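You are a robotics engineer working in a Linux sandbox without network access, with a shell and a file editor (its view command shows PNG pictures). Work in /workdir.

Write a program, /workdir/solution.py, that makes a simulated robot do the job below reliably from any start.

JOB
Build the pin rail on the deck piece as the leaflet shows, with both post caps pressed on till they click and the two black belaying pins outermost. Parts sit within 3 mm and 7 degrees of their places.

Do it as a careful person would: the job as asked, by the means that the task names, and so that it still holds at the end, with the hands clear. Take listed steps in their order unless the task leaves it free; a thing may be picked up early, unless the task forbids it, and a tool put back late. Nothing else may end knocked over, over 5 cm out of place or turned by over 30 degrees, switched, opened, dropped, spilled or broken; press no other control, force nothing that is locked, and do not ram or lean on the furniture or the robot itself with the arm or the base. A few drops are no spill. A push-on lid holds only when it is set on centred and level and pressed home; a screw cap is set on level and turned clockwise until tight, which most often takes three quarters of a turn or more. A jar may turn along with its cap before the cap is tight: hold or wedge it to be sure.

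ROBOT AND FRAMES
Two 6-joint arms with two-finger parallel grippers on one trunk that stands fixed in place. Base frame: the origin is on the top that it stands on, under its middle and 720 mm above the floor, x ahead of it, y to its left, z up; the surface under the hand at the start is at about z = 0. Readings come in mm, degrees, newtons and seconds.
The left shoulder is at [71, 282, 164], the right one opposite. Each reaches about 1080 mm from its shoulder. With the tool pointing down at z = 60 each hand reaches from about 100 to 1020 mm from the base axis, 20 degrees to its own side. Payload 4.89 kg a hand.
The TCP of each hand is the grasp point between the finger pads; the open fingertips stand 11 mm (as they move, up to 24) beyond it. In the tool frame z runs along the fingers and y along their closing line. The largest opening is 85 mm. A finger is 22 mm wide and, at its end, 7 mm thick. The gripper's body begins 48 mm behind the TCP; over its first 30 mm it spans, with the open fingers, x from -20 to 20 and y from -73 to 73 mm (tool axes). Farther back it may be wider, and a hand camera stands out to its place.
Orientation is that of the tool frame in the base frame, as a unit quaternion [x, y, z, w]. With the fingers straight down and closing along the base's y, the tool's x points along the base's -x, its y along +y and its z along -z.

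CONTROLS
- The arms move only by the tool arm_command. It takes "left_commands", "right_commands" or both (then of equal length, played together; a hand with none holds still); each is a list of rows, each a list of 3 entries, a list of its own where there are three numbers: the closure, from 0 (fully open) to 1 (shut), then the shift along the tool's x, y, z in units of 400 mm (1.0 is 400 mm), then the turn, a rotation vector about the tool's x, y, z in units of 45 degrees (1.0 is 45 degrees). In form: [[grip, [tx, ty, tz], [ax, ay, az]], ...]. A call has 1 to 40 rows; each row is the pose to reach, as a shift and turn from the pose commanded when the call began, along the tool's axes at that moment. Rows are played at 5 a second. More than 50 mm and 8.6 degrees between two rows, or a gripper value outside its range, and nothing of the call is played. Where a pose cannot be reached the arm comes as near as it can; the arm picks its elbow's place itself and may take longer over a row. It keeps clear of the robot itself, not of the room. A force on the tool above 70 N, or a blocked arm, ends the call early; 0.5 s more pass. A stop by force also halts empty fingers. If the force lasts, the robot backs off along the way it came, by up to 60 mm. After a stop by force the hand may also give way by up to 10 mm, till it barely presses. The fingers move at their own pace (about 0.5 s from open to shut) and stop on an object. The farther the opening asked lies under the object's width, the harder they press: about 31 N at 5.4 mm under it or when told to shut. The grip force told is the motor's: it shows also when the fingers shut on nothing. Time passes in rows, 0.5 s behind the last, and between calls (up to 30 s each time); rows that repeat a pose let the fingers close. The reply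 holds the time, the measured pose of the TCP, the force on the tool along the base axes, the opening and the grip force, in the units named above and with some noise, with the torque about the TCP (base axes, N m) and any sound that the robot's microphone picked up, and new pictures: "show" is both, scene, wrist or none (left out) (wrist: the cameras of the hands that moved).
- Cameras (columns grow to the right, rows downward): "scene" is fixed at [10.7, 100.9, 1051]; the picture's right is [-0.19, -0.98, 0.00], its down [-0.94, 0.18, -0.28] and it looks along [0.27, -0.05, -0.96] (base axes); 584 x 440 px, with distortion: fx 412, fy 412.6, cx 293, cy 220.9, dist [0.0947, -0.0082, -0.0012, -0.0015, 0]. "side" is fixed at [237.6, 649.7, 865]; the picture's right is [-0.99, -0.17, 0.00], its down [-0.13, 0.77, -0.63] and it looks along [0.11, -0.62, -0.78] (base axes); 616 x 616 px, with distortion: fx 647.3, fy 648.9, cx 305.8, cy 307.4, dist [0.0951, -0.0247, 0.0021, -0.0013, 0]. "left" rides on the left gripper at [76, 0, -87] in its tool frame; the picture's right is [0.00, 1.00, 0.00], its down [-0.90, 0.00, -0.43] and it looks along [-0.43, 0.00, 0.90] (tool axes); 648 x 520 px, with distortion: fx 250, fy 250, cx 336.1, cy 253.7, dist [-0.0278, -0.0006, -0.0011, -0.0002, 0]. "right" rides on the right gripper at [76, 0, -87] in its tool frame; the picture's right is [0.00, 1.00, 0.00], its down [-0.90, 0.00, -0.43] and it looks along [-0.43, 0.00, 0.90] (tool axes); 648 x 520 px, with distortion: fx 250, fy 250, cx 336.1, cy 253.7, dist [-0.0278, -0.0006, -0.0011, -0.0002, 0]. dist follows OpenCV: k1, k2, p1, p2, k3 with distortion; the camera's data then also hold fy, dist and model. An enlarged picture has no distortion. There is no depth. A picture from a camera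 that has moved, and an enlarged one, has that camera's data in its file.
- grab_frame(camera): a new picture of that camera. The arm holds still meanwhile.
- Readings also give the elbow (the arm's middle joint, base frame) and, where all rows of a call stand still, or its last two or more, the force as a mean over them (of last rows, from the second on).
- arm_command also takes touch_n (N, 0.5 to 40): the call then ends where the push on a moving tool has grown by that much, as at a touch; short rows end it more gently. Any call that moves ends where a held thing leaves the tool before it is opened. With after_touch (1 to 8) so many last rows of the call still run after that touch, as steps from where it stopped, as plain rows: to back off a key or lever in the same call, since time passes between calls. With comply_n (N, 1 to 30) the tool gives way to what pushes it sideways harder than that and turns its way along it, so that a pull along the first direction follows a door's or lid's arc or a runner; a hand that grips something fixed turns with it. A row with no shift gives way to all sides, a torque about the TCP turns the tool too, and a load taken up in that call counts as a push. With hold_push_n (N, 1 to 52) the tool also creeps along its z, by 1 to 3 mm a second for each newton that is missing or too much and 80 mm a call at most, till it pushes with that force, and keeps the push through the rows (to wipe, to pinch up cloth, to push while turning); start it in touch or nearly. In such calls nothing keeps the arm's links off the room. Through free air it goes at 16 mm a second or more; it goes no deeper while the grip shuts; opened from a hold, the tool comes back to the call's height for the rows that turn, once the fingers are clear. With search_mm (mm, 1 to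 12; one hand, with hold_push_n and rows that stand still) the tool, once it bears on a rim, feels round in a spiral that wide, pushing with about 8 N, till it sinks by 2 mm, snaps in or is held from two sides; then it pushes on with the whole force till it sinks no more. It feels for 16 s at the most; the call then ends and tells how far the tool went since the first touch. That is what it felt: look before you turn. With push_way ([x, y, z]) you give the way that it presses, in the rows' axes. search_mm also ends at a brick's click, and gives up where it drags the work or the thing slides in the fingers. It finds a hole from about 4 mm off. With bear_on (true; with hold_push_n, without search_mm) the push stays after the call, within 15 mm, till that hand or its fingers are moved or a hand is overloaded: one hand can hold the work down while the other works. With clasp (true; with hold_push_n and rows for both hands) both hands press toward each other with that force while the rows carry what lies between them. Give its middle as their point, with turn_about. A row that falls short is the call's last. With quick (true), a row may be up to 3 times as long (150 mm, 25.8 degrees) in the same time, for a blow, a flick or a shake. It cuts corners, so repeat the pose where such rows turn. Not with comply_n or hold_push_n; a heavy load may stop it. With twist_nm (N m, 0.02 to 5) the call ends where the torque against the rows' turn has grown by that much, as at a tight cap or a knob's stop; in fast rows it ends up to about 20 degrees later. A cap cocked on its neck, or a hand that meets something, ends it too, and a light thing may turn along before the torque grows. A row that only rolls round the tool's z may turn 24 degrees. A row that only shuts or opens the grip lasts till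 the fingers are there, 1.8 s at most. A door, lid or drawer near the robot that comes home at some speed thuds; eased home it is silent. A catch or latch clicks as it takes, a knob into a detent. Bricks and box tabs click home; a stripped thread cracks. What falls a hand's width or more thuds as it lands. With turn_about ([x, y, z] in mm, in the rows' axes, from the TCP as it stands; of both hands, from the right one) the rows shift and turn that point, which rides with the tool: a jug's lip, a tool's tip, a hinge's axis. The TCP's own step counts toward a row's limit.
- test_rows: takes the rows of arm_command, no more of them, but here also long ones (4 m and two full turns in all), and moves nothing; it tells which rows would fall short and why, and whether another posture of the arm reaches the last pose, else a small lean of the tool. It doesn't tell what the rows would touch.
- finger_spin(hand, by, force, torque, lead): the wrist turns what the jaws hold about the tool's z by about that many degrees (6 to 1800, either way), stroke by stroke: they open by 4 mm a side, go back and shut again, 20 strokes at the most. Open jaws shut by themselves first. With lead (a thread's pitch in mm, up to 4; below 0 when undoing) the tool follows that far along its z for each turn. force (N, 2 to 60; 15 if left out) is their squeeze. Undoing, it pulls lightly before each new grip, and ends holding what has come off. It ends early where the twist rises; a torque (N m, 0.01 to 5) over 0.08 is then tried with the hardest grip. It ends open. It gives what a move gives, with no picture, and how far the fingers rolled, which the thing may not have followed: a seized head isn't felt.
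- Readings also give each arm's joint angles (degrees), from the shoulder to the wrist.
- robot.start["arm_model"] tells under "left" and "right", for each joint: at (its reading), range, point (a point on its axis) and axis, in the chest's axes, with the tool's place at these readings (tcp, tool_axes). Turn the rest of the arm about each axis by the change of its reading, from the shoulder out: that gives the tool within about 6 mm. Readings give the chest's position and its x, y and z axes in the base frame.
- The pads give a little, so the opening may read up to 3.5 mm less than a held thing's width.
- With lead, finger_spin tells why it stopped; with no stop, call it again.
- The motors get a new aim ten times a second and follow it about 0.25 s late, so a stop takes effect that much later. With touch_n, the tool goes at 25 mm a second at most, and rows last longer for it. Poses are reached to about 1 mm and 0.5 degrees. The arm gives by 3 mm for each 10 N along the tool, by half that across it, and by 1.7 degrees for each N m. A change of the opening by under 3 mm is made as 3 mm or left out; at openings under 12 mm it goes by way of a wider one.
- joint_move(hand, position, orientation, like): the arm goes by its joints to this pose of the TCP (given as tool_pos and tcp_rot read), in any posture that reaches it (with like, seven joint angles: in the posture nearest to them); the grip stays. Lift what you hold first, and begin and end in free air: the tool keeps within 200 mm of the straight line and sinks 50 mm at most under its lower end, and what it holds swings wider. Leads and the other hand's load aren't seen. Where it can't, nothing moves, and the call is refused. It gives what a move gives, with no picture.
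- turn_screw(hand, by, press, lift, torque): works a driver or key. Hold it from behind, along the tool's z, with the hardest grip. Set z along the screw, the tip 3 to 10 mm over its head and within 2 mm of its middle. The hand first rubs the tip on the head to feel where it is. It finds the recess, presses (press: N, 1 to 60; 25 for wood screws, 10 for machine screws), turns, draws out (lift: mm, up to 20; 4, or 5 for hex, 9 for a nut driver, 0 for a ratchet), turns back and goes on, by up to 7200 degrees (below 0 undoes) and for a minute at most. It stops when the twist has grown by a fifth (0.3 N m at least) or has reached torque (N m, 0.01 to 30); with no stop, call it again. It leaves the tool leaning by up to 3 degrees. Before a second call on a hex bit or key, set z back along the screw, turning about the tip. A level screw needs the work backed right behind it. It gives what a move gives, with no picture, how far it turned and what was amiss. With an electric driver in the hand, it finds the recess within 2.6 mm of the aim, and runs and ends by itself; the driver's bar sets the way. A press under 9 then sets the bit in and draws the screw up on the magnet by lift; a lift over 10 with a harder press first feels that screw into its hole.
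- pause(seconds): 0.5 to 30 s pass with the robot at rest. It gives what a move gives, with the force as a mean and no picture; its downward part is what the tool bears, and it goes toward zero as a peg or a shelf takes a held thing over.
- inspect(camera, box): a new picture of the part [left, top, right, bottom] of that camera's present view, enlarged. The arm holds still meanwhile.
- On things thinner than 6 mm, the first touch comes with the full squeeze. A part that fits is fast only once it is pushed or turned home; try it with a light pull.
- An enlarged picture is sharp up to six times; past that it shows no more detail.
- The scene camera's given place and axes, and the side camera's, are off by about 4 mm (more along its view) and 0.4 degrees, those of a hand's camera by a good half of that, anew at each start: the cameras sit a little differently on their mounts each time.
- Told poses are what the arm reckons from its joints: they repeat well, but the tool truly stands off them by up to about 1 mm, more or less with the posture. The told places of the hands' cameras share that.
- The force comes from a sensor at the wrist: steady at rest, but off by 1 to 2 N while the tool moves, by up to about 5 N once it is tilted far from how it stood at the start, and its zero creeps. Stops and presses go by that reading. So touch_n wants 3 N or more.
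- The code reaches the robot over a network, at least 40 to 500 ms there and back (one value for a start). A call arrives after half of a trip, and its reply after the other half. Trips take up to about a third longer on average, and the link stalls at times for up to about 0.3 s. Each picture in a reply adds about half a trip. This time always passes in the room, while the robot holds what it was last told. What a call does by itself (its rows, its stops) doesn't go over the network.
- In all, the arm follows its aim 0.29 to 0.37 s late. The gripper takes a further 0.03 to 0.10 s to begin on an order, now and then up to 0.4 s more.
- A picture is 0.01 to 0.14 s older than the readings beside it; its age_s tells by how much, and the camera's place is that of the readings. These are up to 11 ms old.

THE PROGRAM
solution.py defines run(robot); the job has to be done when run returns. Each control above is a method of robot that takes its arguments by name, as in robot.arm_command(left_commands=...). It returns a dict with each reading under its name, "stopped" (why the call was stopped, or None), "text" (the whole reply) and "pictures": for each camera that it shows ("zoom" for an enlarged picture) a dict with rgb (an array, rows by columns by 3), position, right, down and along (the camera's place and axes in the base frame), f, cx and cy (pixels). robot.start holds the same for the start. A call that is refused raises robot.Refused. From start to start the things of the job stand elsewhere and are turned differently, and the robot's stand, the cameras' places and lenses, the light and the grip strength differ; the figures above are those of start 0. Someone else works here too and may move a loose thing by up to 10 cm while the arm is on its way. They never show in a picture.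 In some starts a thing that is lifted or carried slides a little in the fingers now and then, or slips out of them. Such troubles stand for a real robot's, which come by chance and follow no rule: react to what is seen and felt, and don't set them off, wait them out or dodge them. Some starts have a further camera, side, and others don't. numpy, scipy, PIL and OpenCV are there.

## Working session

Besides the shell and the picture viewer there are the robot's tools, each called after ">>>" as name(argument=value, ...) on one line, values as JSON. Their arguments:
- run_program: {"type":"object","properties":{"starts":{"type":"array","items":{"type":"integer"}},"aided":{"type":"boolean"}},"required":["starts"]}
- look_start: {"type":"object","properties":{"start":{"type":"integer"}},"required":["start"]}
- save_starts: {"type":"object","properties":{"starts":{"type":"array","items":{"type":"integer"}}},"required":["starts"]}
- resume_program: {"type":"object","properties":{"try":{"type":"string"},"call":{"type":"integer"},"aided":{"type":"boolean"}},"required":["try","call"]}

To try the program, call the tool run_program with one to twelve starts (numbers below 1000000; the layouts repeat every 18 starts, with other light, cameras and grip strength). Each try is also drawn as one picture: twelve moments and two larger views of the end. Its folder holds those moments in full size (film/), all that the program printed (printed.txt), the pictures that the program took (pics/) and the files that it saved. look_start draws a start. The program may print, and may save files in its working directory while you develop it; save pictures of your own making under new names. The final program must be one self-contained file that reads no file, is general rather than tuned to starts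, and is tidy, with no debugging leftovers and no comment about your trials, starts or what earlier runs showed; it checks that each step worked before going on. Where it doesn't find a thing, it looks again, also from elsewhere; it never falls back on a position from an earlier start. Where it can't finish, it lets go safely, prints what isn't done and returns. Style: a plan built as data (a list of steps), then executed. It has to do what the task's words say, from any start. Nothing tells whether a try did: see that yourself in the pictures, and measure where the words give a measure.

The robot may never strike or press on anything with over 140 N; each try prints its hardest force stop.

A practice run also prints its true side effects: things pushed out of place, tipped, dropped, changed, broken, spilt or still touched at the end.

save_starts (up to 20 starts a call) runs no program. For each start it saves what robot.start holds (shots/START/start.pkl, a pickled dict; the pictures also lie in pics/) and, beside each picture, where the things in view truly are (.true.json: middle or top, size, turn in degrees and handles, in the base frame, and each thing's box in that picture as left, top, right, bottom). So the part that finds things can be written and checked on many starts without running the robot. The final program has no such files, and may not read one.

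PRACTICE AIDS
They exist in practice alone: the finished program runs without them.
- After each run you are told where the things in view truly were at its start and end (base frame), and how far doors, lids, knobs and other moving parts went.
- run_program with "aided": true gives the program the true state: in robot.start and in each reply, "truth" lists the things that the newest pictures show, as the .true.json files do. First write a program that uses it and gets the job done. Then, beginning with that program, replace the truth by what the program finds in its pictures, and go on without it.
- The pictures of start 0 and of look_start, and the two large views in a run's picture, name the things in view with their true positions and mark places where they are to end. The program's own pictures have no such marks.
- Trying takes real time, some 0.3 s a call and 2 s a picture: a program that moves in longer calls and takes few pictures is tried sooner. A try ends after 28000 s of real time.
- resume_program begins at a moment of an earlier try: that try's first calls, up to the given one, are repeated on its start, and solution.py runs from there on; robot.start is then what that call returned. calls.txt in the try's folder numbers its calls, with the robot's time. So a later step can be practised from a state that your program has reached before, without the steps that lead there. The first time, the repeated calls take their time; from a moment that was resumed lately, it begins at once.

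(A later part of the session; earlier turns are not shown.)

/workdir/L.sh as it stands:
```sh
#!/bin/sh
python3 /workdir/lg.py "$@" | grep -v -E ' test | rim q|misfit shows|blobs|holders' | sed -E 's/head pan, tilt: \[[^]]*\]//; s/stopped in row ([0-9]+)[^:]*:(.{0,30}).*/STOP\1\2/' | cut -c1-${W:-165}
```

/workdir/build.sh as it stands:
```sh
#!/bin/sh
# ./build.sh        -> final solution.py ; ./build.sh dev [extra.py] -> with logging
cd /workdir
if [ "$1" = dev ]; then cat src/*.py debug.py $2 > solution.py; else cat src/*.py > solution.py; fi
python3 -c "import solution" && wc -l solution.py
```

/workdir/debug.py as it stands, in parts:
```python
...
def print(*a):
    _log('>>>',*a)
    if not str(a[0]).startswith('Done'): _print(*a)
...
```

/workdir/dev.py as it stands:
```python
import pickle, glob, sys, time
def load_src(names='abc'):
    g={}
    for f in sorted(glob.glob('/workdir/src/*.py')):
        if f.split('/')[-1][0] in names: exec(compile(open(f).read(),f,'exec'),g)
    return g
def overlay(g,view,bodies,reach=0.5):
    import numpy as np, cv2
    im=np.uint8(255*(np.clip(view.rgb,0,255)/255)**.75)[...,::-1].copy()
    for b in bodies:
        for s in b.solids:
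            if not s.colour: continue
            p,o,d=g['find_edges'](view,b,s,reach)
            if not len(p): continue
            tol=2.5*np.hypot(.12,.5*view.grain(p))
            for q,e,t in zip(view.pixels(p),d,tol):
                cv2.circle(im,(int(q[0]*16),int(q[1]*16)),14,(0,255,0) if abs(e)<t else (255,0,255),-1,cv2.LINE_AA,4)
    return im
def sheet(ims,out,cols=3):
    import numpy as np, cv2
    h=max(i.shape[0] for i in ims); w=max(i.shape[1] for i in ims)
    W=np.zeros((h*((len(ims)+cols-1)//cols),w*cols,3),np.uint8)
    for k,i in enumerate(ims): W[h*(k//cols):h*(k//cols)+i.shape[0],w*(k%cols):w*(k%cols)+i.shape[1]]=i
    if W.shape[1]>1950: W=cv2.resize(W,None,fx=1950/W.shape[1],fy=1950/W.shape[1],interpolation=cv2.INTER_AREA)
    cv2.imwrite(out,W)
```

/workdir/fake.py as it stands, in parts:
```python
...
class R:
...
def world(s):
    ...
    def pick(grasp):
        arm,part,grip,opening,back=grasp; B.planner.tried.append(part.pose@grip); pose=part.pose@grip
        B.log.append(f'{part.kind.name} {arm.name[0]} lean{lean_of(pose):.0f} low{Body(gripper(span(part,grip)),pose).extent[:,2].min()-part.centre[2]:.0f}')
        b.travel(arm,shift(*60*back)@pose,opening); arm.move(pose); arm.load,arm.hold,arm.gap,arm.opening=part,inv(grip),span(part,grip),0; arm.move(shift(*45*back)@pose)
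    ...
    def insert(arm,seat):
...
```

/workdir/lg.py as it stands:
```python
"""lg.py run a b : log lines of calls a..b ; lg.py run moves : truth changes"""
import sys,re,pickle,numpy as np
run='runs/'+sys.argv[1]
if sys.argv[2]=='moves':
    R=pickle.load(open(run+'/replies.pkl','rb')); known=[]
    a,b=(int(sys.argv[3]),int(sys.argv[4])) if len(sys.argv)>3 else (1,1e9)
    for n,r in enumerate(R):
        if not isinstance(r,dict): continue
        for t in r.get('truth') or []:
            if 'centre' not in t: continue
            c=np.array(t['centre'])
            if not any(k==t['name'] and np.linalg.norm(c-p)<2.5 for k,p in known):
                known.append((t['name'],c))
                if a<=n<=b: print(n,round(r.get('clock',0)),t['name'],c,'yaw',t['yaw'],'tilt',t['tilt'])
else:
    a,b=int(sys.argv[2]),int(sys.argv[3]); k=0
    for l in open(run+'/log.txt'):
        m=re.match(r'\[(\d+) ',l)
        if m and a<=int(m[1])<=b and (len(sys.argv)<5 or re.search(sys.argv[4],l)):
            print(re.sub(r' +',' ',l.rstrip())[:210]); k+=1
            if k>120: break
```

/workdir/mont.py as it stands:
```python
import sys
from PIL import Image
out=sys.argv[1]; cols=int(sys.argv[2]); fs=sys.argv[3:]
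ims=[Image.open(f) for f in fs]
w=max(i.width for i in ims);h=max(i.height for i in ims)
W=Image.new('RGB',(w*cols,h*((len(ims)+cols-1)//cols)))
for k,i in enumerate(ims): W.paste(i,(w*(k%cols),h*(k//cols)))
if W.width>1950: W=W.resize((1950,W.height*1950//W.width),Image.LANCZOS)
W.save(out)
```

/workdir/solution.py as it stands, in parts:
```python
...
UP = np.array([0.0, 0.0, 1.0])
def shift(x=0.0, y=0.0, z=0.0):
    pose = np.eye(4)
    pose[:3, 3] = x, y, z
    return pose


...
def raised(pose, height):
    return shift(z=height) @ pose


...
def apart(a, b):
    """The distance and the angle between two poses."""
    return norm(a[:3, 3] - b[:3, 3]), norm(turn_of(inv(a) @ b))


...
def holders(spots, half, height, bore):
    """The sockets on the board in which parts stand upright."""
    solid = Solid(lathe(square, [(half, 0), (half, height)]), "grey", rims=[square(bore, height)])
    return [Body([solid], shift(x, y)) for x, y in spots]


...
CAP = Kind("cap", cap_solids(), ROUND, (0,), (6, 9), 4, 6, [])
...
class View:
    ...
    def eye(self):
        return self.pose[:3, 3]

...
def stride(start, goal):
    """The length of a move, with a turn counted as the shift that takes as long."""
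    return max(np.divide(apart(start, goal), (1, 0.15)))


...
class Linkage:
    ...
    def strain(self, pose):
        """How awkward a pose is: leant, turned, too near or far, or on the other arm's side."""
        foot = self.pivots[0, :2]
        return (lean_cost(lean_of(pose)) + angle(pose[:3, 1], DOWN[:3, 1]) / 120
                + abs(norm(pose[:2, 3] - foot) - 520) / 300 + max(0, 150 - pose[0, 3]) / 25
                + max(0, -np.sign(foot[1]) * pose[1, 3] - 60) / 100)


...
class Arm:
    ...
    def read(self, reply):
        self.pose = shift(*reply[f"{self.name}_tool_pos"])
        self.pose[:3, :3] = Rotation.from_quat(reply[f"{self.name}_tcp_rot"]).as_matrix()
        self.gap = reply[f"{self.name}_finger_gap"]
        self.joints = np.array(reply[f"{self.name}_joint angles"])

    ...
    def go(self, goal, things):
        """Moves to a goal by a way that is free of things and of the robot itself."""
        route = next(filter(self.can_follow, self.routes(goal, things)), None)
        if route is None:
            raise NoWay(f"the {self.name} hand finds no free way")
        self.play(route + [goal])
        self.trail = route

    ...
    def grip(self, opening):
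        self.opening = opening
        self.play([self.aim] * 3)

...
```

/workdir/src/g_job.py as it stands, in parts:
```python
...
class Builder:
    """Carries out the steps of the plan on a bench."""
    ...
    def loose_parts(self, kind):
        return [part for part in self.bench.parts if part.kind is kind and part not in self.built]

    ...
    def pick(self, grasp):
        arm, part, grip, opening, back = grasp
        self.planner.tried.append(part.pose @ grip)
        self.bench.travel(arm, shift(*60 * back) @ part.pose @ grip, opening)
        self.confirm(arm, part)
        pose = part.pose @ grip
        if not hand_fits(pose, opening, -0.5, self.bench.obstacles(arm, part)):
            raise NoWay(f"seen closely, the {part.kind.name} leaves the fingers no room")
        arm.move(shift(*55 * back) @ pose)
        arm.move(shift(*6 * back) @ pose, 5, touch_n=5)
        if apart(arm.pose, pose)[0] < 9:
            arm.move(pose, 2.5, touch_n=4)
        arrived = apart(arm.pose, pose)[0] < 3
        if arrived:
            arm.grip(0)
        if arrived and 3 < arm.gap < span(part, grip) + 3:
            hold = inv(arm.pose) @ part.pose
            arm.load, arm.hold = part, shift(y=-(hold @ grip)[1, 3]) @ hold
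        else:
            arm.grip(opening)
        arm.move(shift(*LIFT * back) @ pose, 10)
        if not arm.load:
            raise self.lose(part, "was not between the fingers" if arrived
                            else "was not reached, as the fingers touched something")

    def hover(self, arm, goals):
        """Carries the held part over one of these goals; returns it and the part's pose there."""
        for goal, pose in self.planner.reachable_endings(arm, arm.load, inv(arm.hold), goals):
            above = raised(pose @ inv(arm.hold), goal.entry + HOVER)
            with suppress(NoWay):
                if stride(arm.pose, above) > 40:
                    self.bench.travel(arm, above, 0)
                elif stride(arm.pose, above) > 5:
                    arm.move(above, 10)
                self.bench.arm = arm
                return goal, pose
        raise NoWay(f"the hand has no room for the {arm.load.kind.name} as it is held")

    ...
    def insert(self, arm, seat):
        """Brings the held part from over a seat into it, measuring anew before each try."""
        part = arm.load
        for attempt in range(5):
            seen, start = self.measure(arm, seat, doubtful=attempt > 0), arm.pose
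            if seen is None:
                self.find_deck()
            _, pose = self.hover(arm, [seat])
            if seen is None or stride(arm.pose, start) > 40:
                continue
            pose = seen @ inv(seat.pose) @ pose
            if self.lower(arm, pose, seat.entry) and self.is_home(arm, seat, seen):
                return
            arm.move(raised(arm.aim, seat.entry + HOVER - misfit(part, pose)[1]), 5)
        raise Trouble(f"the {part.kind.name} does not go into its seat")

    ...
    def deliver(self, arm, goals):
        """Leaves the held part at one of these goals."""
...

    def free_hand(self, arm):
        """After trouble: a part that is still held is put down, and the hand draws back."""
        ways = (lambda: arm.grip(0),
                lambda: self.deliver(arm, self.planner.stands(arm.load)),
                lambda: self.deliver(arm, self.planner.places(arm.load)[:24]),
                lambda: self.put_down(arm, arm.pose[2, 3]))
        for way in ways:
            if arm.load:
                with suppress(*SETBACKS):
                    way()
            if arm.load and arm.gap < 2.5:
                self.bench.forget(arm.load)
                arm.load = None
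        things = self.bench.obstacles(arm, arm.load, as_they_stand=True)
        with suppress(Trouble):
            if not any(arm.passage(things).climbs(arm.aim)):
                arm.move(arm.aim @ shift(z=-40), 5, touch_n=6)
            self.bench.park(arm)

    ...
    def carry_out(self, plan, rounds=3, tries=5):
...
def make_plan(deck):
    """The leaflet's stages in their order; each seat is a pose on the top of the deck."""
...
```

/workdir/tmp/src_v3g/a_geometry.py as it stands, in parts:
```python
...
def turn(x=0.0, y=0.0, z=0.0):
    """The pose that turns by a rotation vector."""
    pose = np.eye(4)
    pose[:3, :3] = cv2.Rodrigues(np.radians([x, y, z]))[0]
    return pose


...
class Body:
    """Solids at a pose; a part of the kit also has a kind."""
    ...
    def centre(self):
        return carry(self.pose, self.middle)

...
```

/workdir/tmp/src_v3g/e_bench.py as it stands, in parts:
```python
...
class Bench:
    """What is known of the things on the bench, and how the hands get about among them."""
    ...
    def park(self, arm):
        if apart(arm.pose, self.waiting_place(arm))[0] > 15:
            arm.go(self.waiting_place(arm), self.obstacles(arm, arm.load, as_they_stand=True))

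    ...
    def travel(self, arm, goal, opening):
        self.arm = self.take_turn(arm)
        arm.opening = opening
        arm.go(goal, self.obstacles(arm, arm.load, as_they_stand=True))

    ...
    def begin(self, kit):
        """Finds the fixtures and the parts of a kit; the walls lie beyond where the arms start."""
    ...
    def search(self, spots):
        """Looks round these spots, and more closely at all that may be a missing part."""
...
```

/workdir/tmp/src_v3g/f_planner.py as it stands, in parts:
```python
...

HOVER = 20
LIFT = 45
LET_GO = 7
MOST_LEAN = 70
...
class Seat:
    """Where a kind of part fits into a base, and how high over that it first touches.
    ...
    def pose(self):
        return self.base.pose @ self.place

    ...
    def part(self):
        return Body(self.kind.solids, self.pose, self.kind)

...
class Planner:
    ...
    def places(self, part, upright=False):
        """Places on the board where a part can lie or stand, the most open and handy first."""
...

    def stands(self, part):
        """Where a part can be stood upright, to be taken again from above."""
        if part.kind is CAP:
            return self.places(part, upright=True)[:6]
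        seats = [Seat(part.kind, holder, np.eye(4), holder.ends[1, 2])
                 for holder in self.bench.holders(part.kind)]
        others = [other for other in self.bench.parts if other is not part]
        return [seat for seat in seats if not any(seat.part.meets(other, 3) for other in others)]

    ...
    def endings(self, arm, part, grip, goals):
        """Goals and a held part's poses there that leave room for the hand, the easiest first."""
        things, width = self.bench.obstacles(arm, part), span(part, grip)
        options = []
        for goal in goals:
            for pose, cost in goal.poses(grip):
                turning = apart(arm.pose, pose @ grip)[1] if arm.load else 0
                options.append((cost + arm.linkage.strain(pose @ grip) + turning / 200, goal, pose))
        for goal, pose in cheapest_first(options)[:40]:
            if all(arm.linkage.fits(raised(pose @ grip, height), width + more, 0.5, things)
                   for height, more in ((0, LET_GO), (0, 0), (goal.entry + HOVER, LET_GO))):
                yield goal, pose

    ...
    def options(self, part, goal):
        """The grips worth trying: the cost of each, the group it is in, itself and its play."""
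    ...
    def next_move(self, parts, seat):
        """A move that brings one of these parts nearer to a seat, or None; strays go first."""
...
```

>>> resume_program(try="045_start214", call=246, aided=true)

```text
start 214: the program ran to its end; ended at 414 s after 22 calls; force stops 0; side effects: none; picture: runs/046_start214/film.png
truly, at the start (base frame, mm): bitt post middle [340.0, 225.0, 60.0], turned -90.0 degrees; bitt post middle [340.0, 280.0, 60.0], turned -90.0 degrees; pin rail middle [193.0, 50.0, 16.0], turned -90.0 degrees; iron belaying pin middle [345.0, -180.0, 40.0], turned -90.0 degrees; wooden belaying pin middle [345.0, -125.0, 40.0], turned -90.0 degrees; wooden belaying pin middle [280.0, -125.0, 40.0], turned -90.0 degrees; wooden belaying pin middle [280.0, -180.0, 40.0], turned -90.0 degrees; wooden belaying pin middle [215.0, -180.0, 40.0], turned -90.0 degrees; iron belaying pin middle [215.0, -125.0, 40.0], turned -90.0 degrees; post cap middle [182.0, 264.0, 21.0], turned -3.0 degrees; post cap middle [426.0, 312.0, 12.0], turned 80.0 degrees; pin rail leaflet middle [569.0, 87.0, 133.0], turned -91.0 degrees; deck piece middle [280.0, 50.0, 22.0], turned -90.0 degrees
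truly, at the end (base frame, mm): bitt post middle [280.0, -54.0, 71.0], turned -90.0 degrees; bitt post middle [280.0, 154.0, 71.0], turned -90.0 degrees; pin rail middle [281.0, 49.0, 107.0], turned -90.0 degrees; iron belaying pin middle [345.0, -180.0, 40.0], turned -90.0 degrees; wooden belaying pin middle [345.0, -125.0, 40.0], turned -15.0 degrees; wooden belaying pin middle [280.0, -125.0, 40.0], turned -90.0 degrees; wooden belaying pin middle [280.0, -180.0, 40.0], turned -90.0 degrees; wooden belaying pin middle [215.0, -180.0, 40.0], turned -90.0 degrees; iron belaying pin middle [281.0, -21.0, 113.0], turned -151.0 degrees; post cap middle [280.0, 154.0, 126.0], turned 27.0 degrees; post cap middle [280.0, -54.0, 126.0], turned 46.0 degrees; deck piece middle [280.0, 50.0, 22.0], turned -90.0 degrees; pin rail board middle [290.0, 50.0, 16.0], turned -90.0 degrees; pin rail leaflet middle [569.0, 87.0, 133.0], turned -91.0 degrees
start [280.1   7.1 197.4] 10.0 [([280.0, 8.0, 198.0], 0)]
over [ 345.2 -125.4   65.2] 10.0 [([345.0, -125.0, 66.0], 0)]
touch [ 345.2 -125.3   55.4] 10.0 [([345.0, -125.0, 56.0], 0)]
open [ 345.2 -125.4   55.4] 18.8 [([345.0, -125.0, 40.0], 0)]
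up [ 344.6 -125.6  105.5] 18.8 [([345.0, -125.0, 40.0], 0)]
later [ 344.6 -125.6  105.5] 18.8 [([345.0, -125.0, 40.0], 0)]
```

```bash
cd /workdir && ./build.sh >/dev/null; python3 lg.py 045_start213 639 681 'test' | cut -c1-220; python3 lg.py 045_start214 381 392 'test'| cut -c1-220; python3 lg.py 045_start221 292 303 'test' | cut -c1-200; python3 - <<'E'
import pickle
R=pickle.load(open('/workdir/runs/045_start222/replies.pkl','rb'))
print([l for l in R[132]['text'].splitlines() if not l.startswith(('left_','chest'))])
R=pickle.load(open('/workdir/runs/045_start214/replies.pkl','rb'))
print({k:v for k,v in R[386].items() if 'joint a' in k or 'elbow' in k or 'tool_pos' in k or 'tcp_rot' in k})
R=pickle.load(open('/workdir/runs/045_start213/replies.pkl','rb'))
for n in(640,643,644,652,654,655): print(n,R[n]['text'][:100])
E
R=runs/045_start222; ls $R/o* | awk -F_ '$3>=125 && $3<=160' | sed 's/.*\///' | tr '\n' ' '; ./L.sh 045_start222 135 280 'locate|MOVE|>>>|track|STOP|stopped'; python3 mont.py tmp/m.jpg 3 $(ls $R/o* | awk -F_ '$3>=125 && $3<=160' | head -3)
```

```text
[382 606s] test right hand would fall short: row 3, 4, 5 (row 3: the arm would meet the other arm; short by 52.0 mm and 6.0 degrees; another posture of the arm reaches the last pose)
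[293 484s] test left hand would fall short: row 5 (row 5: the arm would meet the robot's body; short by 14.0 mm and 0.0 degrees; no clear posture reaches the last pose from here; it does
[294 484s] test left hand would fall short: row 11, 12 (row 11: the arm would meet the robot's body; short by 80.0 mm and 0.0 degrees; no clear posture reaches the last pose from here; i
[295 484s] test left hand would fall short: row 11, 12 (row 11: the arm would meet the robot's body; short by 81.0 mm and 0.0 degrees; no clear posture reaches the last pose from here; i
[296 484s] test left hand would fall short: row 5 (row 5: the arm would meet the robot's body; short by 13.0 mm and 0.0 degrees; no clear posture reaches the last pose from here; it does
[297 484s] test left hand would fall short: row 5 (row 5: the arm would meet the robot's body; short by 9.0 mm and 0.0 degrees; no clear posture reaches the last pose from here; it does
['clock: 205.3', 'right_tool_pos: [361.6, -269.4, 33.4]', 'right_tcp_rot: [0.0, 1.0, 0.007, -0.002]', 'right_force: [-0.1, -0.1, -0.3]', 'right_mean force: [-1.51, 0.33, 3.65]', 'right_torque: [0.0, -0.05, -0.02]', 'right_finger_gap: 14.0', 'right_grip_force: 25.5', 'right_joint angles: [2.5, -3.9, 0.0, 146.7, 142.7, 89.2, 2.4]', 'right_elbow: [31.1, -414.1, 588.2]', "right joints allow a turn about the tool's z of: [170.0, -170.0]", 'stops so far: 1, the hardest at 70 N', 'stopped in row 3 (right hand): the force on the tool passed its limit at 70 N (the readings are from after the stop); the commanded pose is now the measured one']
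{'left_tool_pos': [345.3, -144.4, 113.2], 'left_tcp_rot': [0.654, -0.653, -0.27, -0.271], 'left_joint angles': [59.0, 49.0, 0.0, 54.8, 63.2, 111.4, 157.1], 'left_elbow': [219.0, 141.0, 442.9], 'right_tool_pos': [508.5, -167.5, 309.6], 'right_tcp_rot': [-0.39, 0.908, 0.005, -0.157], 'right_joint angles': [15.2, 11.7, 0.0, 79.7, 73.5, 92.0, -31.0], 'right_elbow': [142.0, -390.0, 580.0]}
640 every row is in reach
643 every row is in reach
644 every row is in reach
652 every row is in reach
654 every row is in reach
655 every row is in reach
o030_128_track.jpg o031_155_track.jpg [152 210s] MOVE rail 15.9s Place [255. 54.3 16.1] z[0. 1. 0.] x[-0. 0. -1.] right tool [ 297.7 -268.6 33.2] z[-0. 0.01 -1. ] x[-1. 0.01 0. ] grip [17.3 10. 7.5] z[-0
[155 232s] track rail 0.2s q 0.00 fill 0.00 [ 305.1 -268.5 13.2] inhand [-7.75 -0.09 80.45] [57.29 0.32 -0.12]
[155 232s] >>> Trouble with 'lay the rail': the rail is not to be seen where it was
[173 262s] locate rail [ 463. -326. 20.] 5.1s [ 485.7 -325.8 14.5] [ 485.7 -325.8 14.5] z[-1. -0. 0.] x[ 0. -1. 0.01] q 0.99 fill 0.96
[191 262s] MOVE rail 13.3s Place [420. -0.9 15.9] z[-0. -1. -0.] x[-0. 0. -1.] right tool [ 485.8 -320.2 33.4] z[-0. -0.27 -0.96] x[-1. -0. 0.] grip [-5.3 19.9 0. ] 
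[194 288s] track rail 0.1s q 1.00 fill 1.00 [ 486.1 -326. 13.5] inhand [-0.06 0.49 80.71] [57.3 -0.11 -0.16]
[205 319s] cmd right 25 {'touch_n': 4} [430.1, -0.7, 41.2] F [0.6, 0.0, 3.0] gap 14.0 STOP16 the force on the tool changed
[220 343s] locate rail [431. -1. 20.] 3.8s [431.9 -0.4 16.5] [431.9 -0.4 16.5] z[-0.01 1. -0. ] x[-0.01 -0. -1. ] q 1.00 fill 0.92
[222 343s] MOVE rail 0.6s SEAT right tool [432. -0.4 35.1] z[-0.01 -0. -1. ] x[-0.01 1. -0. ] grip [-18.8 0. 0. ] z[ 1. -0. -0.] x[ 0. -0. 1.] 26 46 back [0.01 0. 1.
[225 354s] track rail 0.1s q 1.00 fill 0.88 [431.8 -0.1 16.8] inhand [-0.18 0.72 78.58] [57.3 0.12 0.05]
[233 366s] cmd right 14 [382.5, 3.1, 133.5] F [0.4, -0.1, -0.7] gap 0.0 STOP8 the held thing left the tool;
[233 366s] >>> Trouble with 'lay the rail': the rail slipped out of the fingers
[253 399s] locate rail [409. -3. 20.] 4.6s [412. 1.2 16.5] [412. 1.2 16.5] z[ 0. -1. 0.] x[0.01 0. 1. ] q 1.00 fill 0.92
[255 399s] MOVE rail 0.9s SEAT right tool [412.3 -34.7 35.4] z[-0.01 -0. -1. ] x[-0. 1. -0.] grip [18.8 -0. 36. ] z[-1. 0. 0.] x[-0. 0. -1.] 26 46 back [0.01 0. 1. ]
[258 410s] track rail 0.2s q 1.00 fill 0.85 [412.3 1.7 16.6] inhand [36.39 0.53 78.95] [-57.3 0.07 0.02]
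[271 433s] cmd right 29 {'touch_n': 8} [329.9, -36.3, 126.3] F [0.3, 0.3, 0.7] gap 26.0 STOP26 the force on the tool changed
[277 439s] >>> Done: lay the rail
```

View /workdir/tmp/m.jpg

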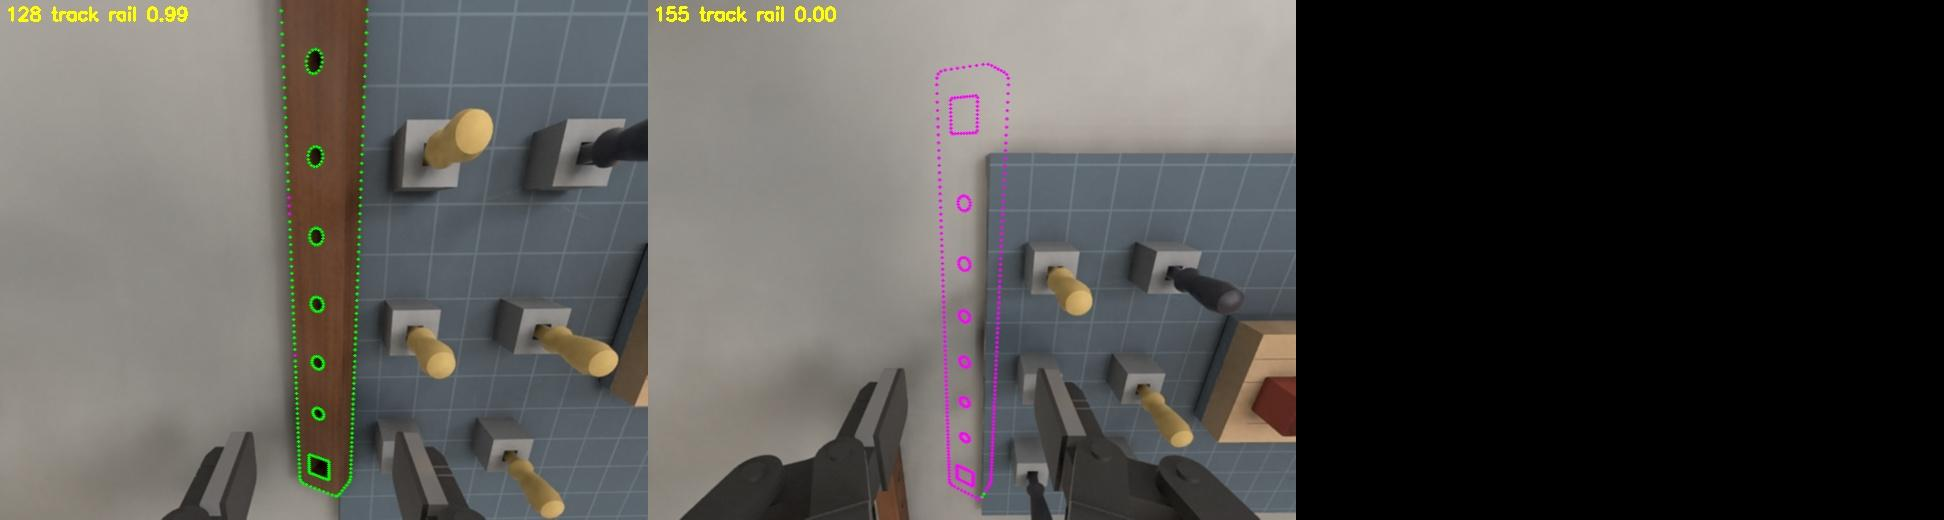

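```bash
cd /workdir && W=140 ./L.sh 045_start213 930 1300 'locate|MOVE|>>>|track|misfit lower|held2|thud|hover' | head -48; W=140 ./L.sh 045_start213 1090 1181 'sight' | head -12
```

```text
[933 1638s] MOVE wooden pin 1.6s SEAT right tool [ 343.1 -180.8 72.3] z[-0. -0. -1.] x[-1. 0. 0.] grip [-0. 0. 63.3] z[ 0. 0. -1.] x[-1. 0. 
[936 1646s] track wooden pin 0.3s q 0.95 fill 1.00 [ 346.4 -179.8 39.7] inhand [ -2.43 0.3 122.91] [ -0.95 0.34 -57.29]
[945 1665s] hover 1.0s [279.9 7.7 197. ] z[ 0. -0.01 -1. ] x[-0.5 -0.86 0.01] lean 1
[950 1671s] held2 wooden pin 0.9s q 0.98 fill 0.99 [280.5 9.1 198.3] inhand [-1.47 0. 29.27] [ 0.47 -0.06 -57.29]
[950 1671s] >>> Trouble with 'set a wooden pin in hole 2': the hand has no room for the wooden pin as it is held
[969 1708s] cmd left 23 [352.2, 212.0, 161.0] F [0.2, 0.5, 1.2] gap 84.9  heard: thud, thud
[970 1708s] locate wooden pin [352. 57. 20.] 1.2s [279.6 11.8 123.9] [280.3 13.6 93.4] z[-0.02 -0.06 1. ] x[ 0.86 -0.51 -0.01] q 0.83 fill 0
[972 1708s] MOVE wooden pin 0.6s SEAT left tool [278.9 9.8 156.7] z[ 0.02 0.06 -1. ] x[-0.51 -0.86 -0.06] grip [-0. -0. 63.3] z[ 0. 0. -1.] 
[976 1719s] track wooden pin 0.3s q 0.00 fill 0.00 [279.6 11.8 123.9] inhand [ 2.93 0.21 123.05] [ 0.01 -0. -57.3 ]
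[976 1719s] >>> Trouble with 'set a wooden pin in hole 2': the wooden pin is not to be seen where it was
[1007 1767s] locate wooden pin [413. 104. 20.] 1.2s [425.6 97.2 7.9] [405.9 120.1 12.8] z[ 0.64 -0.75 -0.16] x[-0.07 0.15 -0.99] q 0.89 fill
[1035 1767s] MOVE wooden pin 18.0s Place [368.9 24.5 14.9] z[-0. -1. 0.] x[-0. -0. -1.] left tool [413.4 109.8 35.9] z[ 0.1 -0.05 -0.99] x[-
[1039 1796s] track wooden pin 0.2s q 0.98 fill 1.00 [425.3 97.6 9.7] inhand [21.86 -0.02 79.74] [-55.29 -0.52 15.02]
[1047 1811s] hover 0.7s [368. 15.5 77.7] z[ 0. -0.26 -0.96] x[ 0.01 0.96 -0.26] lean 15
[1063 1842s] locate wooden pin [434. 81. 20.] 1.1s [367.5 -6.7 13.1] [367.5 23.8 12.6] z[ 0. -1. 0.02] x[-0. -0.02 -1. ] q 0.94 fill 0.99
[1066 1842s] MOVE wooden pin 1.7s Seat [ 343. -180.8 9. ] z[0. 0. 1.] x[ 1. -0. -0.] left tool [367.6 -37.2 35.3] z[-0. 0.69 -0.72] x[-0. 0.
[1069 1851s] track wooden pin 0.2s q 0.99 fill 0.98 [368. -7.3 14.4] inhand [-12.44 -0.17 100.69] [-40.16 0.23 -40.86]
[1079 1875s] hover 1.3s [ 323.6 -180.4 112.3] z[ 0.71 -0. -0.7 ] x[-0.7 0. -0.71] lean 45
[1084 1879s] held2 wooden pin 0.7s q 1.00 fill 0.98 [ 343.8 -180.8 80.7] inhand [29.47 0.16 57.94] [-40.89 -0.12 -40.14]
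[1087 1883s] hover 0.1s [ 323.3 -180.8 111.9] z[ 0.71 -0. -0.7 ] x[-0.7 0. -0.71] lean 45
[1089 1890s] misfit lower wooden pin [ 0.79 -0.01] q 1.00
[1098 1903s] MOVE wooden pin 1.4s SEAT right tool [ 343.1 -180.8 72.3] z[-0. -0. -1.] x[-0.87 -0.5 0. ] grip [-0. -0. 63.3] z[ 0. 0. -1.] x[
[1101 1909s] track wooden pin 0.2s q 1.00 fill 1.00 [ 344.6 -181.2 39.5] inhand [ -2.1 -1.04 123.38] [ -0.12 -0.01 -57.3 ]
[1109 1925s] hover 1.0s [281.2 8. 198. ] z[ 0. 0.01 -1. ] x[-0.5 -0.86 -0.01] lean 0
[1112 1928s] hover 0.0s [280.1 7.8 198. ] z[ 0. -0. -1.] x[-0.5 -0.86 0. ] lean 0
[1114 1934s] misfit lower wooden pin [ 1.82 14.33] q 1.00
[1115 1935s] misfit lower wooden pin [ 0.71 14.24] q 1.00
[1116 1937s] misfit lower wooden pin [ 1.92 14.34] q 1.00
[1117 1938s] misfit lower wooden pin [ 1.4 14.04] q 1.00
[1118 1940s] misfit lower wooden pin [ 2.01 14.13] q 1.00
[1125 1952s] held2 wooden pin 1.0s q 0.99 fill 0.93 [278.1 5.3 162.8] inhand [-0.02 0.36 63.2 ] [ -0.43 -0.38 -57.29]
[1130 1962s] hover 0.2s [279.5 8.8 197.6] z[ 0.01 -0. -1. ] x[-0.5 -0.86 -0.01] lean 1
[1133 1968s] misfit lower wooden pin [ 1.03 18.82] q 0.99
[1134 1971s] misfit lower wooden pin [ 1.15 14.92] q 0.99
[1135 1972s] misfit lower wooden pin [ 2.18 14.32] q 0.99
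[1136 1974s] misfit lower wooden pin [ 2.62 14.12] q 0.99
[1137 1976s] misfit lower wooden pin [ 1.81 14.53] q 0.99
[1143 1984s] held2 wooden pin 1.1s q 1.00 fill 0.98 [276.5 9.1 163.3] inhand [ 3.54 -0.26 62.82] [ -4.2 0.24 -57.14]
[1153 2004s] hover 0.2s [278.3 7.7 196.5] z[ 0.03 0.06 -1. ] x[-0.5 -0.86 -0.07] lean 4
[1158 2010s] held2 wooden pin 1.0s q 1.00 fill 0.93 [278.6 9. 164.1] inhand [ 3.83 -0.21 62.53] [ -4.16 0.12 -57.14]
[1168 2026s] hover 0.8s [278.4 8.4 196.2] z[ 0.03 0.06 -1. ] x[-0.5 -0.86 -0.07] lean 4
[1173 2033s] held2 wooden pin 1.0s q 0.99 fill 0.98 [278.7 9.2 163.9] inhand [ 3.56 -0.18 62.71] [ -4.06 0.22 -57.15]
[1181 2053s] hover 0.3s [278.4 8.4 196.2] z[ 0.03 0.06 -1. ] x[-0.5 -0.86 -0.07] lean 4
[1181 2053s] >>> Trouble with 'set a wooden pin in hole 2': the wooden pin does not go into its seat
[1186 2064s] hover 1.2s [ 342.3 -125.6 113.1] z[ 0.07 0. -1. ] x[-1. 0.01 -0.07] lean 4
[1188 2064s] hover 0.0s [ 342.5 -125.4 113.2] z[ 0.07 0. -1. ] x[-1. 0.01 -0.07] lean 4
[1192 2075s] misfit lower wooden pin [ 1.22 -0.09] q 1.00
[1208 2100s] MOVE wooden pin 1.6s SEAT right tool [ 343.3 -125.8 72.3] z[-0. -0. -1.] x[-1. 0. 0.] grip [-0. 0. 63.3] z[ 0. 0. -1.] x[-1. 0.
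[1090 1890s] sight q 0.93 [-0.29 -0.1 -0.23] [ 0.05 0.01 -0.07]
[1093 1894s] sight q 0.87 [-0.63 0.1 -0.25] [-0.01 0. -0.06]
[1110 1925s] sight q 0.69 [-1.74 -0.78 -0.2 ] [-0.01 -0.11 0.07]
[1120 1943s] sight q 0.58 [-1.83 0.84 -1.02] [-0. -0.3 -0.16]
[1125 1952s] sight q 0.52 [0.8 0.16 0.01] [-0.09 -0.06 -0.56]
[1139 1978s] sight q 0.42 [-1.12 -0.25 -0.63] [ 0. -0.2 -0.22]
[1154 2004s] sight q 0.52 [-0.8 -0.62 -0.78] [-0.01 -0.24 0.1 ]
[1169 2026s] sight q 0.50 [-0.98 -0.62 -0.84] [-0. -0.26 0.02]
```

```bash
cd /workdir && diff -r src tmp/src_v3g && python3 - <<'E'
def sub(p,a,b):
    s=open(p).read(); assert s.count(a)==1,(p,a); open(p,'w').write(s.replace(a,b))
sub('src/f_planner.py','''    def stands(self, part):
        """Where a part can be stood upright, to be taken again from above."""
        if part.kind is CAP:
            return self.places(part, upright=True)[:6]
        seats = [Seat(part.kind, holder, np.eye(4), holder.ends[1, 2])
                 for holder in self.bench.holders(part.kind)]
''','''    def stands(self, part, most_depth=np.inf):
        """Where a part can be stood upright, to be taken again from above.

        It goes into a holder by no more than a depth, and slides down the rest once let go.
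        """
        if part.kind is CAP:
            return self.places(part, upright=True)[:6]
        seats = []
        for holder in self.bench.holders(part.kind):
            depth = min(top := holder.ends[1, 2], most_depth)
            seats.append(Seat(part.kind, holder, shift(z=top - depth), depth))
''')
sub('src/f_planner.py','''                turning = apart(arm.pose, pose @ grip)[1] if arm.load else 0
                options.append((cost + arm.linkage.strain(pose @ grip) + turning / 200, goal, pose))
''','''                if arm.load:
                    above = raised(pose @ grip, goal.entry + HOVER)
                    cost += apart(arm.pose, above)[1] / 200 + (stride(arm.pose, above) > NEARBY)
                options.append((cost + arm.linkage.strain(pose @ grip), goal, pose))
''')
sub('src/f_planner.py','HOVER = 20\n','HOVER = 20\nNEARBY = 40\n')
sub('src/g_job.py','if stride(arm.pose, above) > 40:','if stride(arm.pose, above) > NEARBY:')
sub('src/g_job.py','stride(arm.pose, start) > 40:','stride(arm.pose, start) > NEARBY:')
sub('src/g_job.py','''        if arrived:
            arm.grip(0)
''','''        if arrived:
            with suppress(Trouble):  # Whatever stops the call, the gap tells what is held.
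                arm.grip(0)
''')
sub('src/g_job.py','''    def free_hand(self, arm):
''','''    def carry_aside(self, arm):
        """Takes the held part over an open place, so that it is not let go on the build."""
        for place in self.planner.places(arm.load, upright=True)[:8]:
            way = place.pose[:3, 3] + 90 * UP - arm.load.centre
            with suppress(NoWay):
                self.bench.travel(arm, shift(*way) @ arm.pose, 0)
                return

    def free_hand(self, arm):
''')
sub('src/g_job.py','''                lambda: self.deliver(arm, self.planner.places(arm.load)[:24]),
''','''                lambda: self.deliver(arm, self.planner.stands(arm.load, most_depth=4)),
                lambda: self.deliver(arm, self.planner.places(arm.load)[:24]),
                lambda: self.carry_aside(arm),
''')
E
./build.sh; awk 'length>100' solution.py; cat x_both.py; sed -n 1,200p fake.py | head -150
```

```text
2003 solution.py


_run2=run
def run(robot):
    exec("\n\n# ======== development only: drops, plus a wrong belief about the deck, plus blind fixed cameras\n_show=Bench.fixtures_show\ndef _blind(s,camera):\n    r=_show(s,camera); _log('>>> fixtures',camera,r,f'{_Q[0]:.2f}',s.deck.pose[:2,3],s.leaflet.pose[:2,3],turn_of(s.leaflet.pose)[2]); return r and camera=='right'\nBench.fixtures_show=_blind\n_att=Builder.attempt; _D={}\ndef _moving(s,step,number):\n    if not _D:\n        _D['rng']=np.random.default_rng(int(s.bench.arm.frame['rgb'].sum())); _D['n']=0; _D['at']=set(_D['rng'].choice(13,2,replace=False))\n    if _D['n'] in _D['at']:\n        r=_D['rng']; d=s.bench.deck.pose; a=r.uniform(0,6.28); m=r.uniform(15,45)\n        step_=(m*np.cos(a),m*np.sin(a),0,0,0,r.uniform(-10,10)); s.slide_build(nudged(np.eye(4),d,step_)); _log('>>> INJECT deck',np.round(step_),step.name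)\n    _D['n']+=1\n    return _att(s,step,number)\nBuilder.attempt=_moving\n" if int(robot.start['pictures']['scene']['rgb'].sum())%2 else "\n\n# ======== development only: lets go of parts on the way\n_go=Arm.go; _PLAN={}; _RNG=[]\ndef _dropping(s,goal,things):\n    if not _RNG:\n        _RNG.append(np.random.default_rng(int(s.frame['rgb'].sum())))\n        for k in _RNG[0].choice(['post','post','rail','cap','wooden pin','wooden pin','black pin'],3,replace=False): _PLAN[k]=_PLAN.get(k,0)+1\n    if s.load and _PLAN.get(s.load.kind.name) and _RNG[0].random()<.7:\n        route=next(filter(s.can_follow,islice(s.passage(things).routes(s.aim,goal),8)),None)\n        if route:\n            _PLAN[s.load.kind.name]-=1; s.play(route[:1+int(len(route)*_RNG[0].uniform(.1,.9))])\n            _log('>>> INJECT',s.load.kind.name,s.load.centre); load,s.load=s.load,None; s.grip(40); s.load=load; s.grip(0)\n    _go(s,goal,things)\nArm.go=_dropping\n",globals())
    _run2(robot)
"""dev only: kinematic stand-in for the robot, with seeing replaced by the truth, to exercise planner and routes"""
import sys, json, io, contextlib
from dev import *
g=load_src('abcdefg'); globals().update({k:v for k,v in g.items() if not k.startswith('__')})
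np.set_printoptions(precision=1,suppress=True,linewidth=200)
KINDS={'bitt post':POST,'pin rail':RAIL,'post cap':CAP,'wooden belaying pin':WOODEN_PIN,'iron belaying pin':BLACK_PIN}
def P(p): return f'{p[:3,3].round()} z{p[:3,2].round(2)} y{p[:3,1].round(2)}'
class R:
    class Refused(Exception): pass
def play(s,poses,**o):
    for a,b in zip([s.aim]+poses,poses): assert apart(a,b)[0]<50 and apart(a,b)[1]<8.6,apart(a,b)
    s.pose=s.aim=poses[-1]; j=s.linkage.solve(s.pose); s.rowcount=getattr(s,'rowcount',0)+len(poses)
    if j is not None: s.joints=j
    if s.load: s.load.pose=s.pose@s.hold
    else: s.gap=s.opening
Arm.play=play; Arm.can_follow=lambda s,poses:True
def world(s):
    r=R(); r.start=pickle.load(open(f'/workdir/shots/{s}/start.pkl','rb'))
    T={(t['name'],tuple(t['centre'])):t for f in glob.glob(f'/workdir/shots/{s}/pics/*.true.json') for t in json.load(open(f))['things'] if 'centre' in t}
    b=Bench(r); b.calibrate=lambda a:None; b.survey=lambda:None
    def ff():
        post=max((t for t in T.values() if t['name']=='bitt post'),key=lambda t:t['centre'][1]); l=[t for t in T.values() if 'leaflet' in t['name']][0]
        board=[t for t in T.values() if 'board' in t['name']]
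        c=board[0]['centre'][:2] if board else np.array(post['centre'][:2])-(50,230)
        b.board.pose=shift(*c,9); b.deck.pose=b.board.pose@DECK_ON_BOARD; b.leaflet.pose=shift(*l['centre'][:2])@turn(z=l['yaw']+90); return True
    b.find_fixtures=ff; r.grab_frame=lambda camera:r.start
    plan=make_plan(b.deck); b.begin([x.seat.kind for x in plan if x.action is Builder.mount])
    b.parts=[Body(POST.solids,h.pose,POST) for h in b.holders(POST)]+[Body(k.solids,h.pose,k) for h,k in zip(b.holders(WOODEN_PIN),[BLACK_PIN]+4*[WOODEN_PIN]+[BLACK_PIN])]
    for t in T.values():
        k=KINDS.get(t['name'])
        if k is RAIL or k is CAP:
            p=Body(k.solids,kind=k); best=[]
            for ax in ([(1,0),(-1,0),(0,1),(0,-1)]):
                p.pose=shift(*t['centre'])@turn(z=t['yaw'])@turn(*np.array(ax)*t['tilt'])@(turn(y=90) if k is RAIL else np.eye(4))@shift(*-p.middle)
                best.append((min(x.distance(p.points,3).min() for x in (b.room[0],b.board)),p.pose))
            p.pose=max(best,key=lambda x:x[0])[1]; b.rest(p); b.parts.append(p)
    B=Builder(b); B.log=[]
    def look(arm,points): b.looks.append((middle_of(points),(arm.pose@arm.camera)[:3,3]))
    b.look=look; B.confirm=lambda a,p:None
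    def pick(grasp):
        arm,part,grip,opening,back=grasp; B.planner.tried.append(part.pose@grip); pose=part.pose@grip
        B.log.append(f'{part.kind.name} {arm.name[0]} lean{lean_of(pose):.0f} low{Body(gripper(span(part,grip)),pose).extent[:,2].min()-part.centre[2]:.0f}')
        b.travel(arm,shift(*60*back)@pose,opening); arm.move(pose); arm.load,arm.hold,arm.gap,arm.opening=part,inv(grip),span(part,grip),0; arm.move(shift(*45*back)@pose)
    B.pick=pick
    def insert(arm,seat):
        part=arm.load; note=f'->{"seat" if seat.base is b.deck else "holder"} lean{lean_of(arm.pose):.0f}'
        if B.helper or (part.kind is not RAIL and lean_of(arm.pose)>10):
            points=seat.framing(part); look(arm,points)
            try:
                b.view_of(points,part); e=b.looks[-1][1]; hid=np.any([x.hides(e,part.points[::25]) for x in arm.bodies()+b.fixtures+[q for q in b.parts if q is not part]],0).mean()
                note+=f' help{angle(e-part.centre,b.looks[-2][1]-part.centre):.0f}/{hid:.1f}'
            except NoWay: note+=' NOHELP'
        _,pose=B.hover(arm,[seat]); arm.move(pose@inv(arm.hold)); B.log.append(note)
    B.insert=insert; B.helper=False
    def put_down(arm,depth):
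        part=arm.load; arm.move(raised(arm.aim,BOARD_TOP-part.extent[:,2].min())); B.log.append(f'->place lean{lean_of(arm.pose):.0f} {(part.centre-b.board.pose[:3,3])[:2].round()}'); B.release(arm)
        z=part.pose[:3,2]; att=np.eye(4) if z[2]>.85 else turn(z=np.degrees(np.arctan2(z[1],z[0]))+np.random.randn()*4)@turn(y=90)
        part.pose=shift(*part.centre+np.random.randn(3)*2)@att@shift(*-part.middle); part.pose=raised(part.pose,BOARD_TOP+.1-part.extent[:,2].min()); see(part)
    def see(part):
        for _ in range(2): b.view_of(part.centre+circle(1.15*part.radius+45,0))
    B.put_down=put_down; B.see=see
    def seated(part,seat,*a): part.pose=seat.pose; return True
    B.is_seated=seated
    return b,B,plan
if __name__=='__main__':
    for s in map(int,sys.argv[2:]):
        t=time.time(); b,B,plan=world(s); B.helper=sys.argv[1]=='h'
        for a in b.arms: b.face(carry(b.deck.pose,box((-70,70),(-145,145),(0,))),[a])
        for x,y in SEARCH[0]: b.view_of(b.board.pose[:3,3]+(x,y,0)+circle(200,0))
        for p in b.parts[8:]: B.see(p)
        for step in plan:
            t1=time.time()
            try: B.done[step.name]=step.action(B,step.seat); B.planner.tried.clear(); b.looks.clear()
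            except Trouble as e:
                B.log.append(f'!!! {step.name}: {e}')
                if any(a.load for a in b.arms) or step.stage<3: break
            if time.time()-t1>8: B.log.append(f'({time.time()-t1:.0f}s)')
            B.log.append('|')
        print(s,f'{time.time()-t:.0f}s rows',sum(a.rowcount for a in b.arms),' '.join(B.log).replace(' lean0','').replace('wooden ','').replace('black ',''),flush=True)
```

```bash
cd /workdir && cat > tmp/slid.py <<'E'
import sys; sys.path.insert(0,'/workdir')
from fake import *
for s in map(int,sys.argv[1:]):
  for slide,n in((12,1),(33.9,0),(33.9,4),(37,3)):
    b,B,plan=world(s); t=time.time()
    for st in plan[:5]+plan[7:7+n]:
        p=B.loose_parts(st.seat.kind)[0]; p.pose=st.seat.pose; B.done[st.name]=p
    for a in b.arms: b.park(a)
    seat=plan[7+n].seat; gr,goal=B.planner.next_move(B.loose_parts(seat.kind),seat); B.pick(gr); B.hover(gr.arm,[goal])
    a=gr.arm; a.hold=shift(z=-slide)@a.hold; a.load.pose=a.pose@a.hold; a.gap=10
    B.free_hand(a); print(s,slide,f'{time.time()-t:.0f}s',B.log,gr.part.pose[:3,3],a.load,flush=True)
E
(OMP_NUM_THREADS=1 python3 tmp/slid.py 0 3 12 2>&1 | tail -14 | cut -c1-200 &  OMP_NUM_THREADS=1 python3 tmp/slid.py 7 15 17 2>&1 | tail -14 | cut -c1-200; wait)
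cat > mkres.py <<'E'
"""mkres.py RUN SAMPLECALL ARM NDONE > extra.py : rebuild the state of a dev run for resume_program, with the load in ARM"""
import sys,pickle,base64,re,numpy as np
run,n,side,done='runs/'+sys.argv[1],int(sys.argv[2]),sys.argv[3],int(sys.argv[4])
R=pickle.load(open(run+'/replies.pkl','rb')); S=pickle.load(open(run+'/samples.pkl','rb'))
s=[x for x in S if x[0]==n and x[1].startswith('held')][-1]
cal={m[1]:[np.array(x.split(),float).tolist() for x in re.findall(r'\[(.*?)\]',m[2])] for l in open(run+'/log.txt') if (m:=re.search(r'calibrated (\w+) (.*)',l))}
import json
enc=lambda o:o.tolist()
D=json.dumps(dict(start={k:v for k,v in R[0].items() if k!='text'},fx=s[6][0],parts=s[6][1],held=s[4][0],cal=cal),default=enc)
print(f'''

def _run(robot):
    import json
    D=json.loads({D!r}); now=robot.start; robot.start=D['start']
    for p in robot.start['pictures'].values(): p['rgb']=np.zeros((520,648,3),np.uint8)
    b=Bench(robot); plan,B=make_plan(b.deck),Builder(b)
    for f,p in zip(b.fixtures,D['fx']): f.pose=np.array(p)
    b.find_fixtures=b.survey=lambda:None; b.calibrate=lambda a:None
    b.begin([x.seat.kind for x in plan if x.stage!=4]); del b.survey
    K={{k.name:k for k in b.kit}}; b.parts=[Body(K[k].solids,np.array(p),K[k]) for k,p in D['parts']]
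    for a in b.arms:
        c=D['cal'][a.name]; a.mount=shift(*c[0])@turn(*c[1]); a.tan=np.float32(c[-1]); a.read(now); a.aim=a.pose; a.trail=[a.pose]
    for st in plan[:{done}]: B.done[st.name]=min(b.parts,key=lambda p:norm(p.centre-st.seat.part.centre))
    a=b.arm=[a for a in b.arms if a.name=={side!r}][0]; a.opening=0
    a.load=max(b.parts,key=lambda p:p.centre[2]); a.load.pose=np.array(D['held'][1]); a.hold=inv(a.pose)@a.load.pose
    B.free_hand(a); B.carry_out(plan); print(len(B.done),'of',len(plan))
    for a in b.arms: b.park(a)
''')
E
python3 mkres.py 045_start214 242 right 8 > x_res.py; ./build.sh dev x_res.py
```

```text
7 12 3s ['wooden pin r lean0 low8', '->holder lean0'] [395. -75.   9.] None
7 33.9 2s ['black pin r lean0 low8', '->holder lean0'] [ 395. -130.   27.] None
7 33.9 3s ['wooden pin r lean0 low8', '->holder lean0'] [395. -75.  27.] None
7 37 3s ['wooden pin r lean0 low8', '->place lean0 [ 80. -55.]'] [417.3  44.5   9.1] None
15 12 4s ['wooden pin r lean0 low8', '->holder lean0'] [ 345. -125.    9.] None
15 33.9 4s ['black pin r lean0 low8', '->holder lean0'] [ 345. -180.   27.] None
15 33.9 4s ['wooden pin r lean0 low8', '->holder lean0'] [ 345. -125.   27.] None
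15 37 4s ['wooden pin r lean0 low8', '->place lean0 [ 80. -55.]'] [371.9  -5.    9.1] None
17 12 7s ['wooden pin l lean0 low8', '->holder lean0'] [ 165. -125.    9.] None
17 33.9 4s ['black pin l lean0 low8', '->holder lean0'] [ 165. -125.   27.] None
17 33.9 6s ['wooden pin l lean0 low8', '->holder lean0'] [ 165. -125.   27.] None
17 37 7s ['wooden pin l lean0 low8', '->place lean0 [80.  0.]'] [320.2  52.    9.1] None
0 12 2s ['wooden pin r lean0 low8', '->holder lean0'] [ 395. -175.    9.] None
0 33.9 3s ['black pin r lean0 low8', '->holder lean0'] [ 395. -230.   27.] None
0 33.9 2s ['wooden pin r lean0 low8', '->holder lean0'] [ 395. -175.   27.] None
0 37 3s ['wooden pin r lean0 low8', '->place lean0 [ 80. -55.]'] [423.3 -54.8   9.1] None
3 12 9s ['wooden pin l lean0 low8', '->holder lean0'] [ 165. -175.    9.] None
3 33.9 7s ['black pin l lean0 low8', '->holder lean0'] [ 165. -175.   27.] None
3 33.9 8s ['wooden pin l lean0 low8', '->holder lean0'] [ 165. -175.   27.] None
3 37 9s ['wooden pin l lean0 low8', '->place lean0 [ 80. -55.]'] [321.7 -55.9   9.1] None
12 12 3s ['wooden pin r lean0 low8', '->holder lean0'] [ 345. -225.    9.] None
12 33.9 3s ['black pin r lean0 low8', '->holder lean0'] [ 345. -280.   27.] None
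12 33.9 3s ['wooden pin r lean0 low8', '->holder lean0'] [ 345. -225.   27.] None
12 37 4s ['wooden pin r lean0 low8', '->place lean0 [80. 55.]'] [370.4   4.6   9.1] None
2128 solution.py
```

>>> resume_program(try="045_start214", call=246)

```text
start 214: the program ran to its end; ended at 664 s after 163 calls; force stops 0; side effects: none; picture: runs/047_start214/film.png
truly, at the start (base frame, mm): bitt post middle [340.0, 225.0, 60.0], turned -90.0 degrees; bitt post middle [340.0, 280.0, 60.0], turned -90.0 degrees; pin rail middle [193.0, 50.0, 16.0], turned -90.0 degrees; iron belaying pin middle [345.0, -180.0, 40.0], turned -90.0 degrees; wooden belaying pin middle [345.0, -125.0, 40.0], turned -90.0 degrees; wooden belaying pin middle [280.0, -125.0, 40.0], turned -90.0 degrees; wooden belaying pin middle [280.0, -180.0, 40.0], turned -90.0 degrees; wooden belaying pin middle [215.0, -180.0, 40.0], turned -90.0 degrees; iron belaying pin middle [215.0, -125.0, 40.0], turned -90.0 degrees; post cap middle [182.0, 264.0, 21.0], turned -3.0 degrees; post cap middle [426.0, 312.0, 12.0], turned 80.0 degrees; pin rail leaflet middle [569.0, 87.0, 133.0], turned -91.0 degrees; deck piece middle [280.0, 50.0, 22.0], turned -90.0 degrees
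truly, at the end (base frame, mm): bitt post middle [280.0, -54.0, 71.0], turned -90.0 degrees; bitt post middle [280.0, 154.0, 71.0], turned -90.0 degrees; pin rail middle [281.0, 50.0, 107.0], turned -90.0 degrees; iron belaying pin middle [281.0, 120.0, 113.0], turned -30.0 degrees; wooden belaying pin middle [281.0, 8.0, 113.0], turned -135.0 degrees; wooden belaying pin middle [281.0, 36.0, 113.0], turned -91.0 degrees; wooden belaying pin middle [281.0, 92.0, 113.0], turned -31.0 degrees; wooden belaying pin middle [281.0, 64.0, 113.0], turned -31.0 degrees; iron belaying pin middle [281.0, -20.0, 113.0], turned -151.0 degrees; post cap middle [280.0, 154.0, 126.0], turned 27.0 degrees; post cap middle [280.0, -54.0, 126.0], turned 46.0 degrees
13 of 13
```

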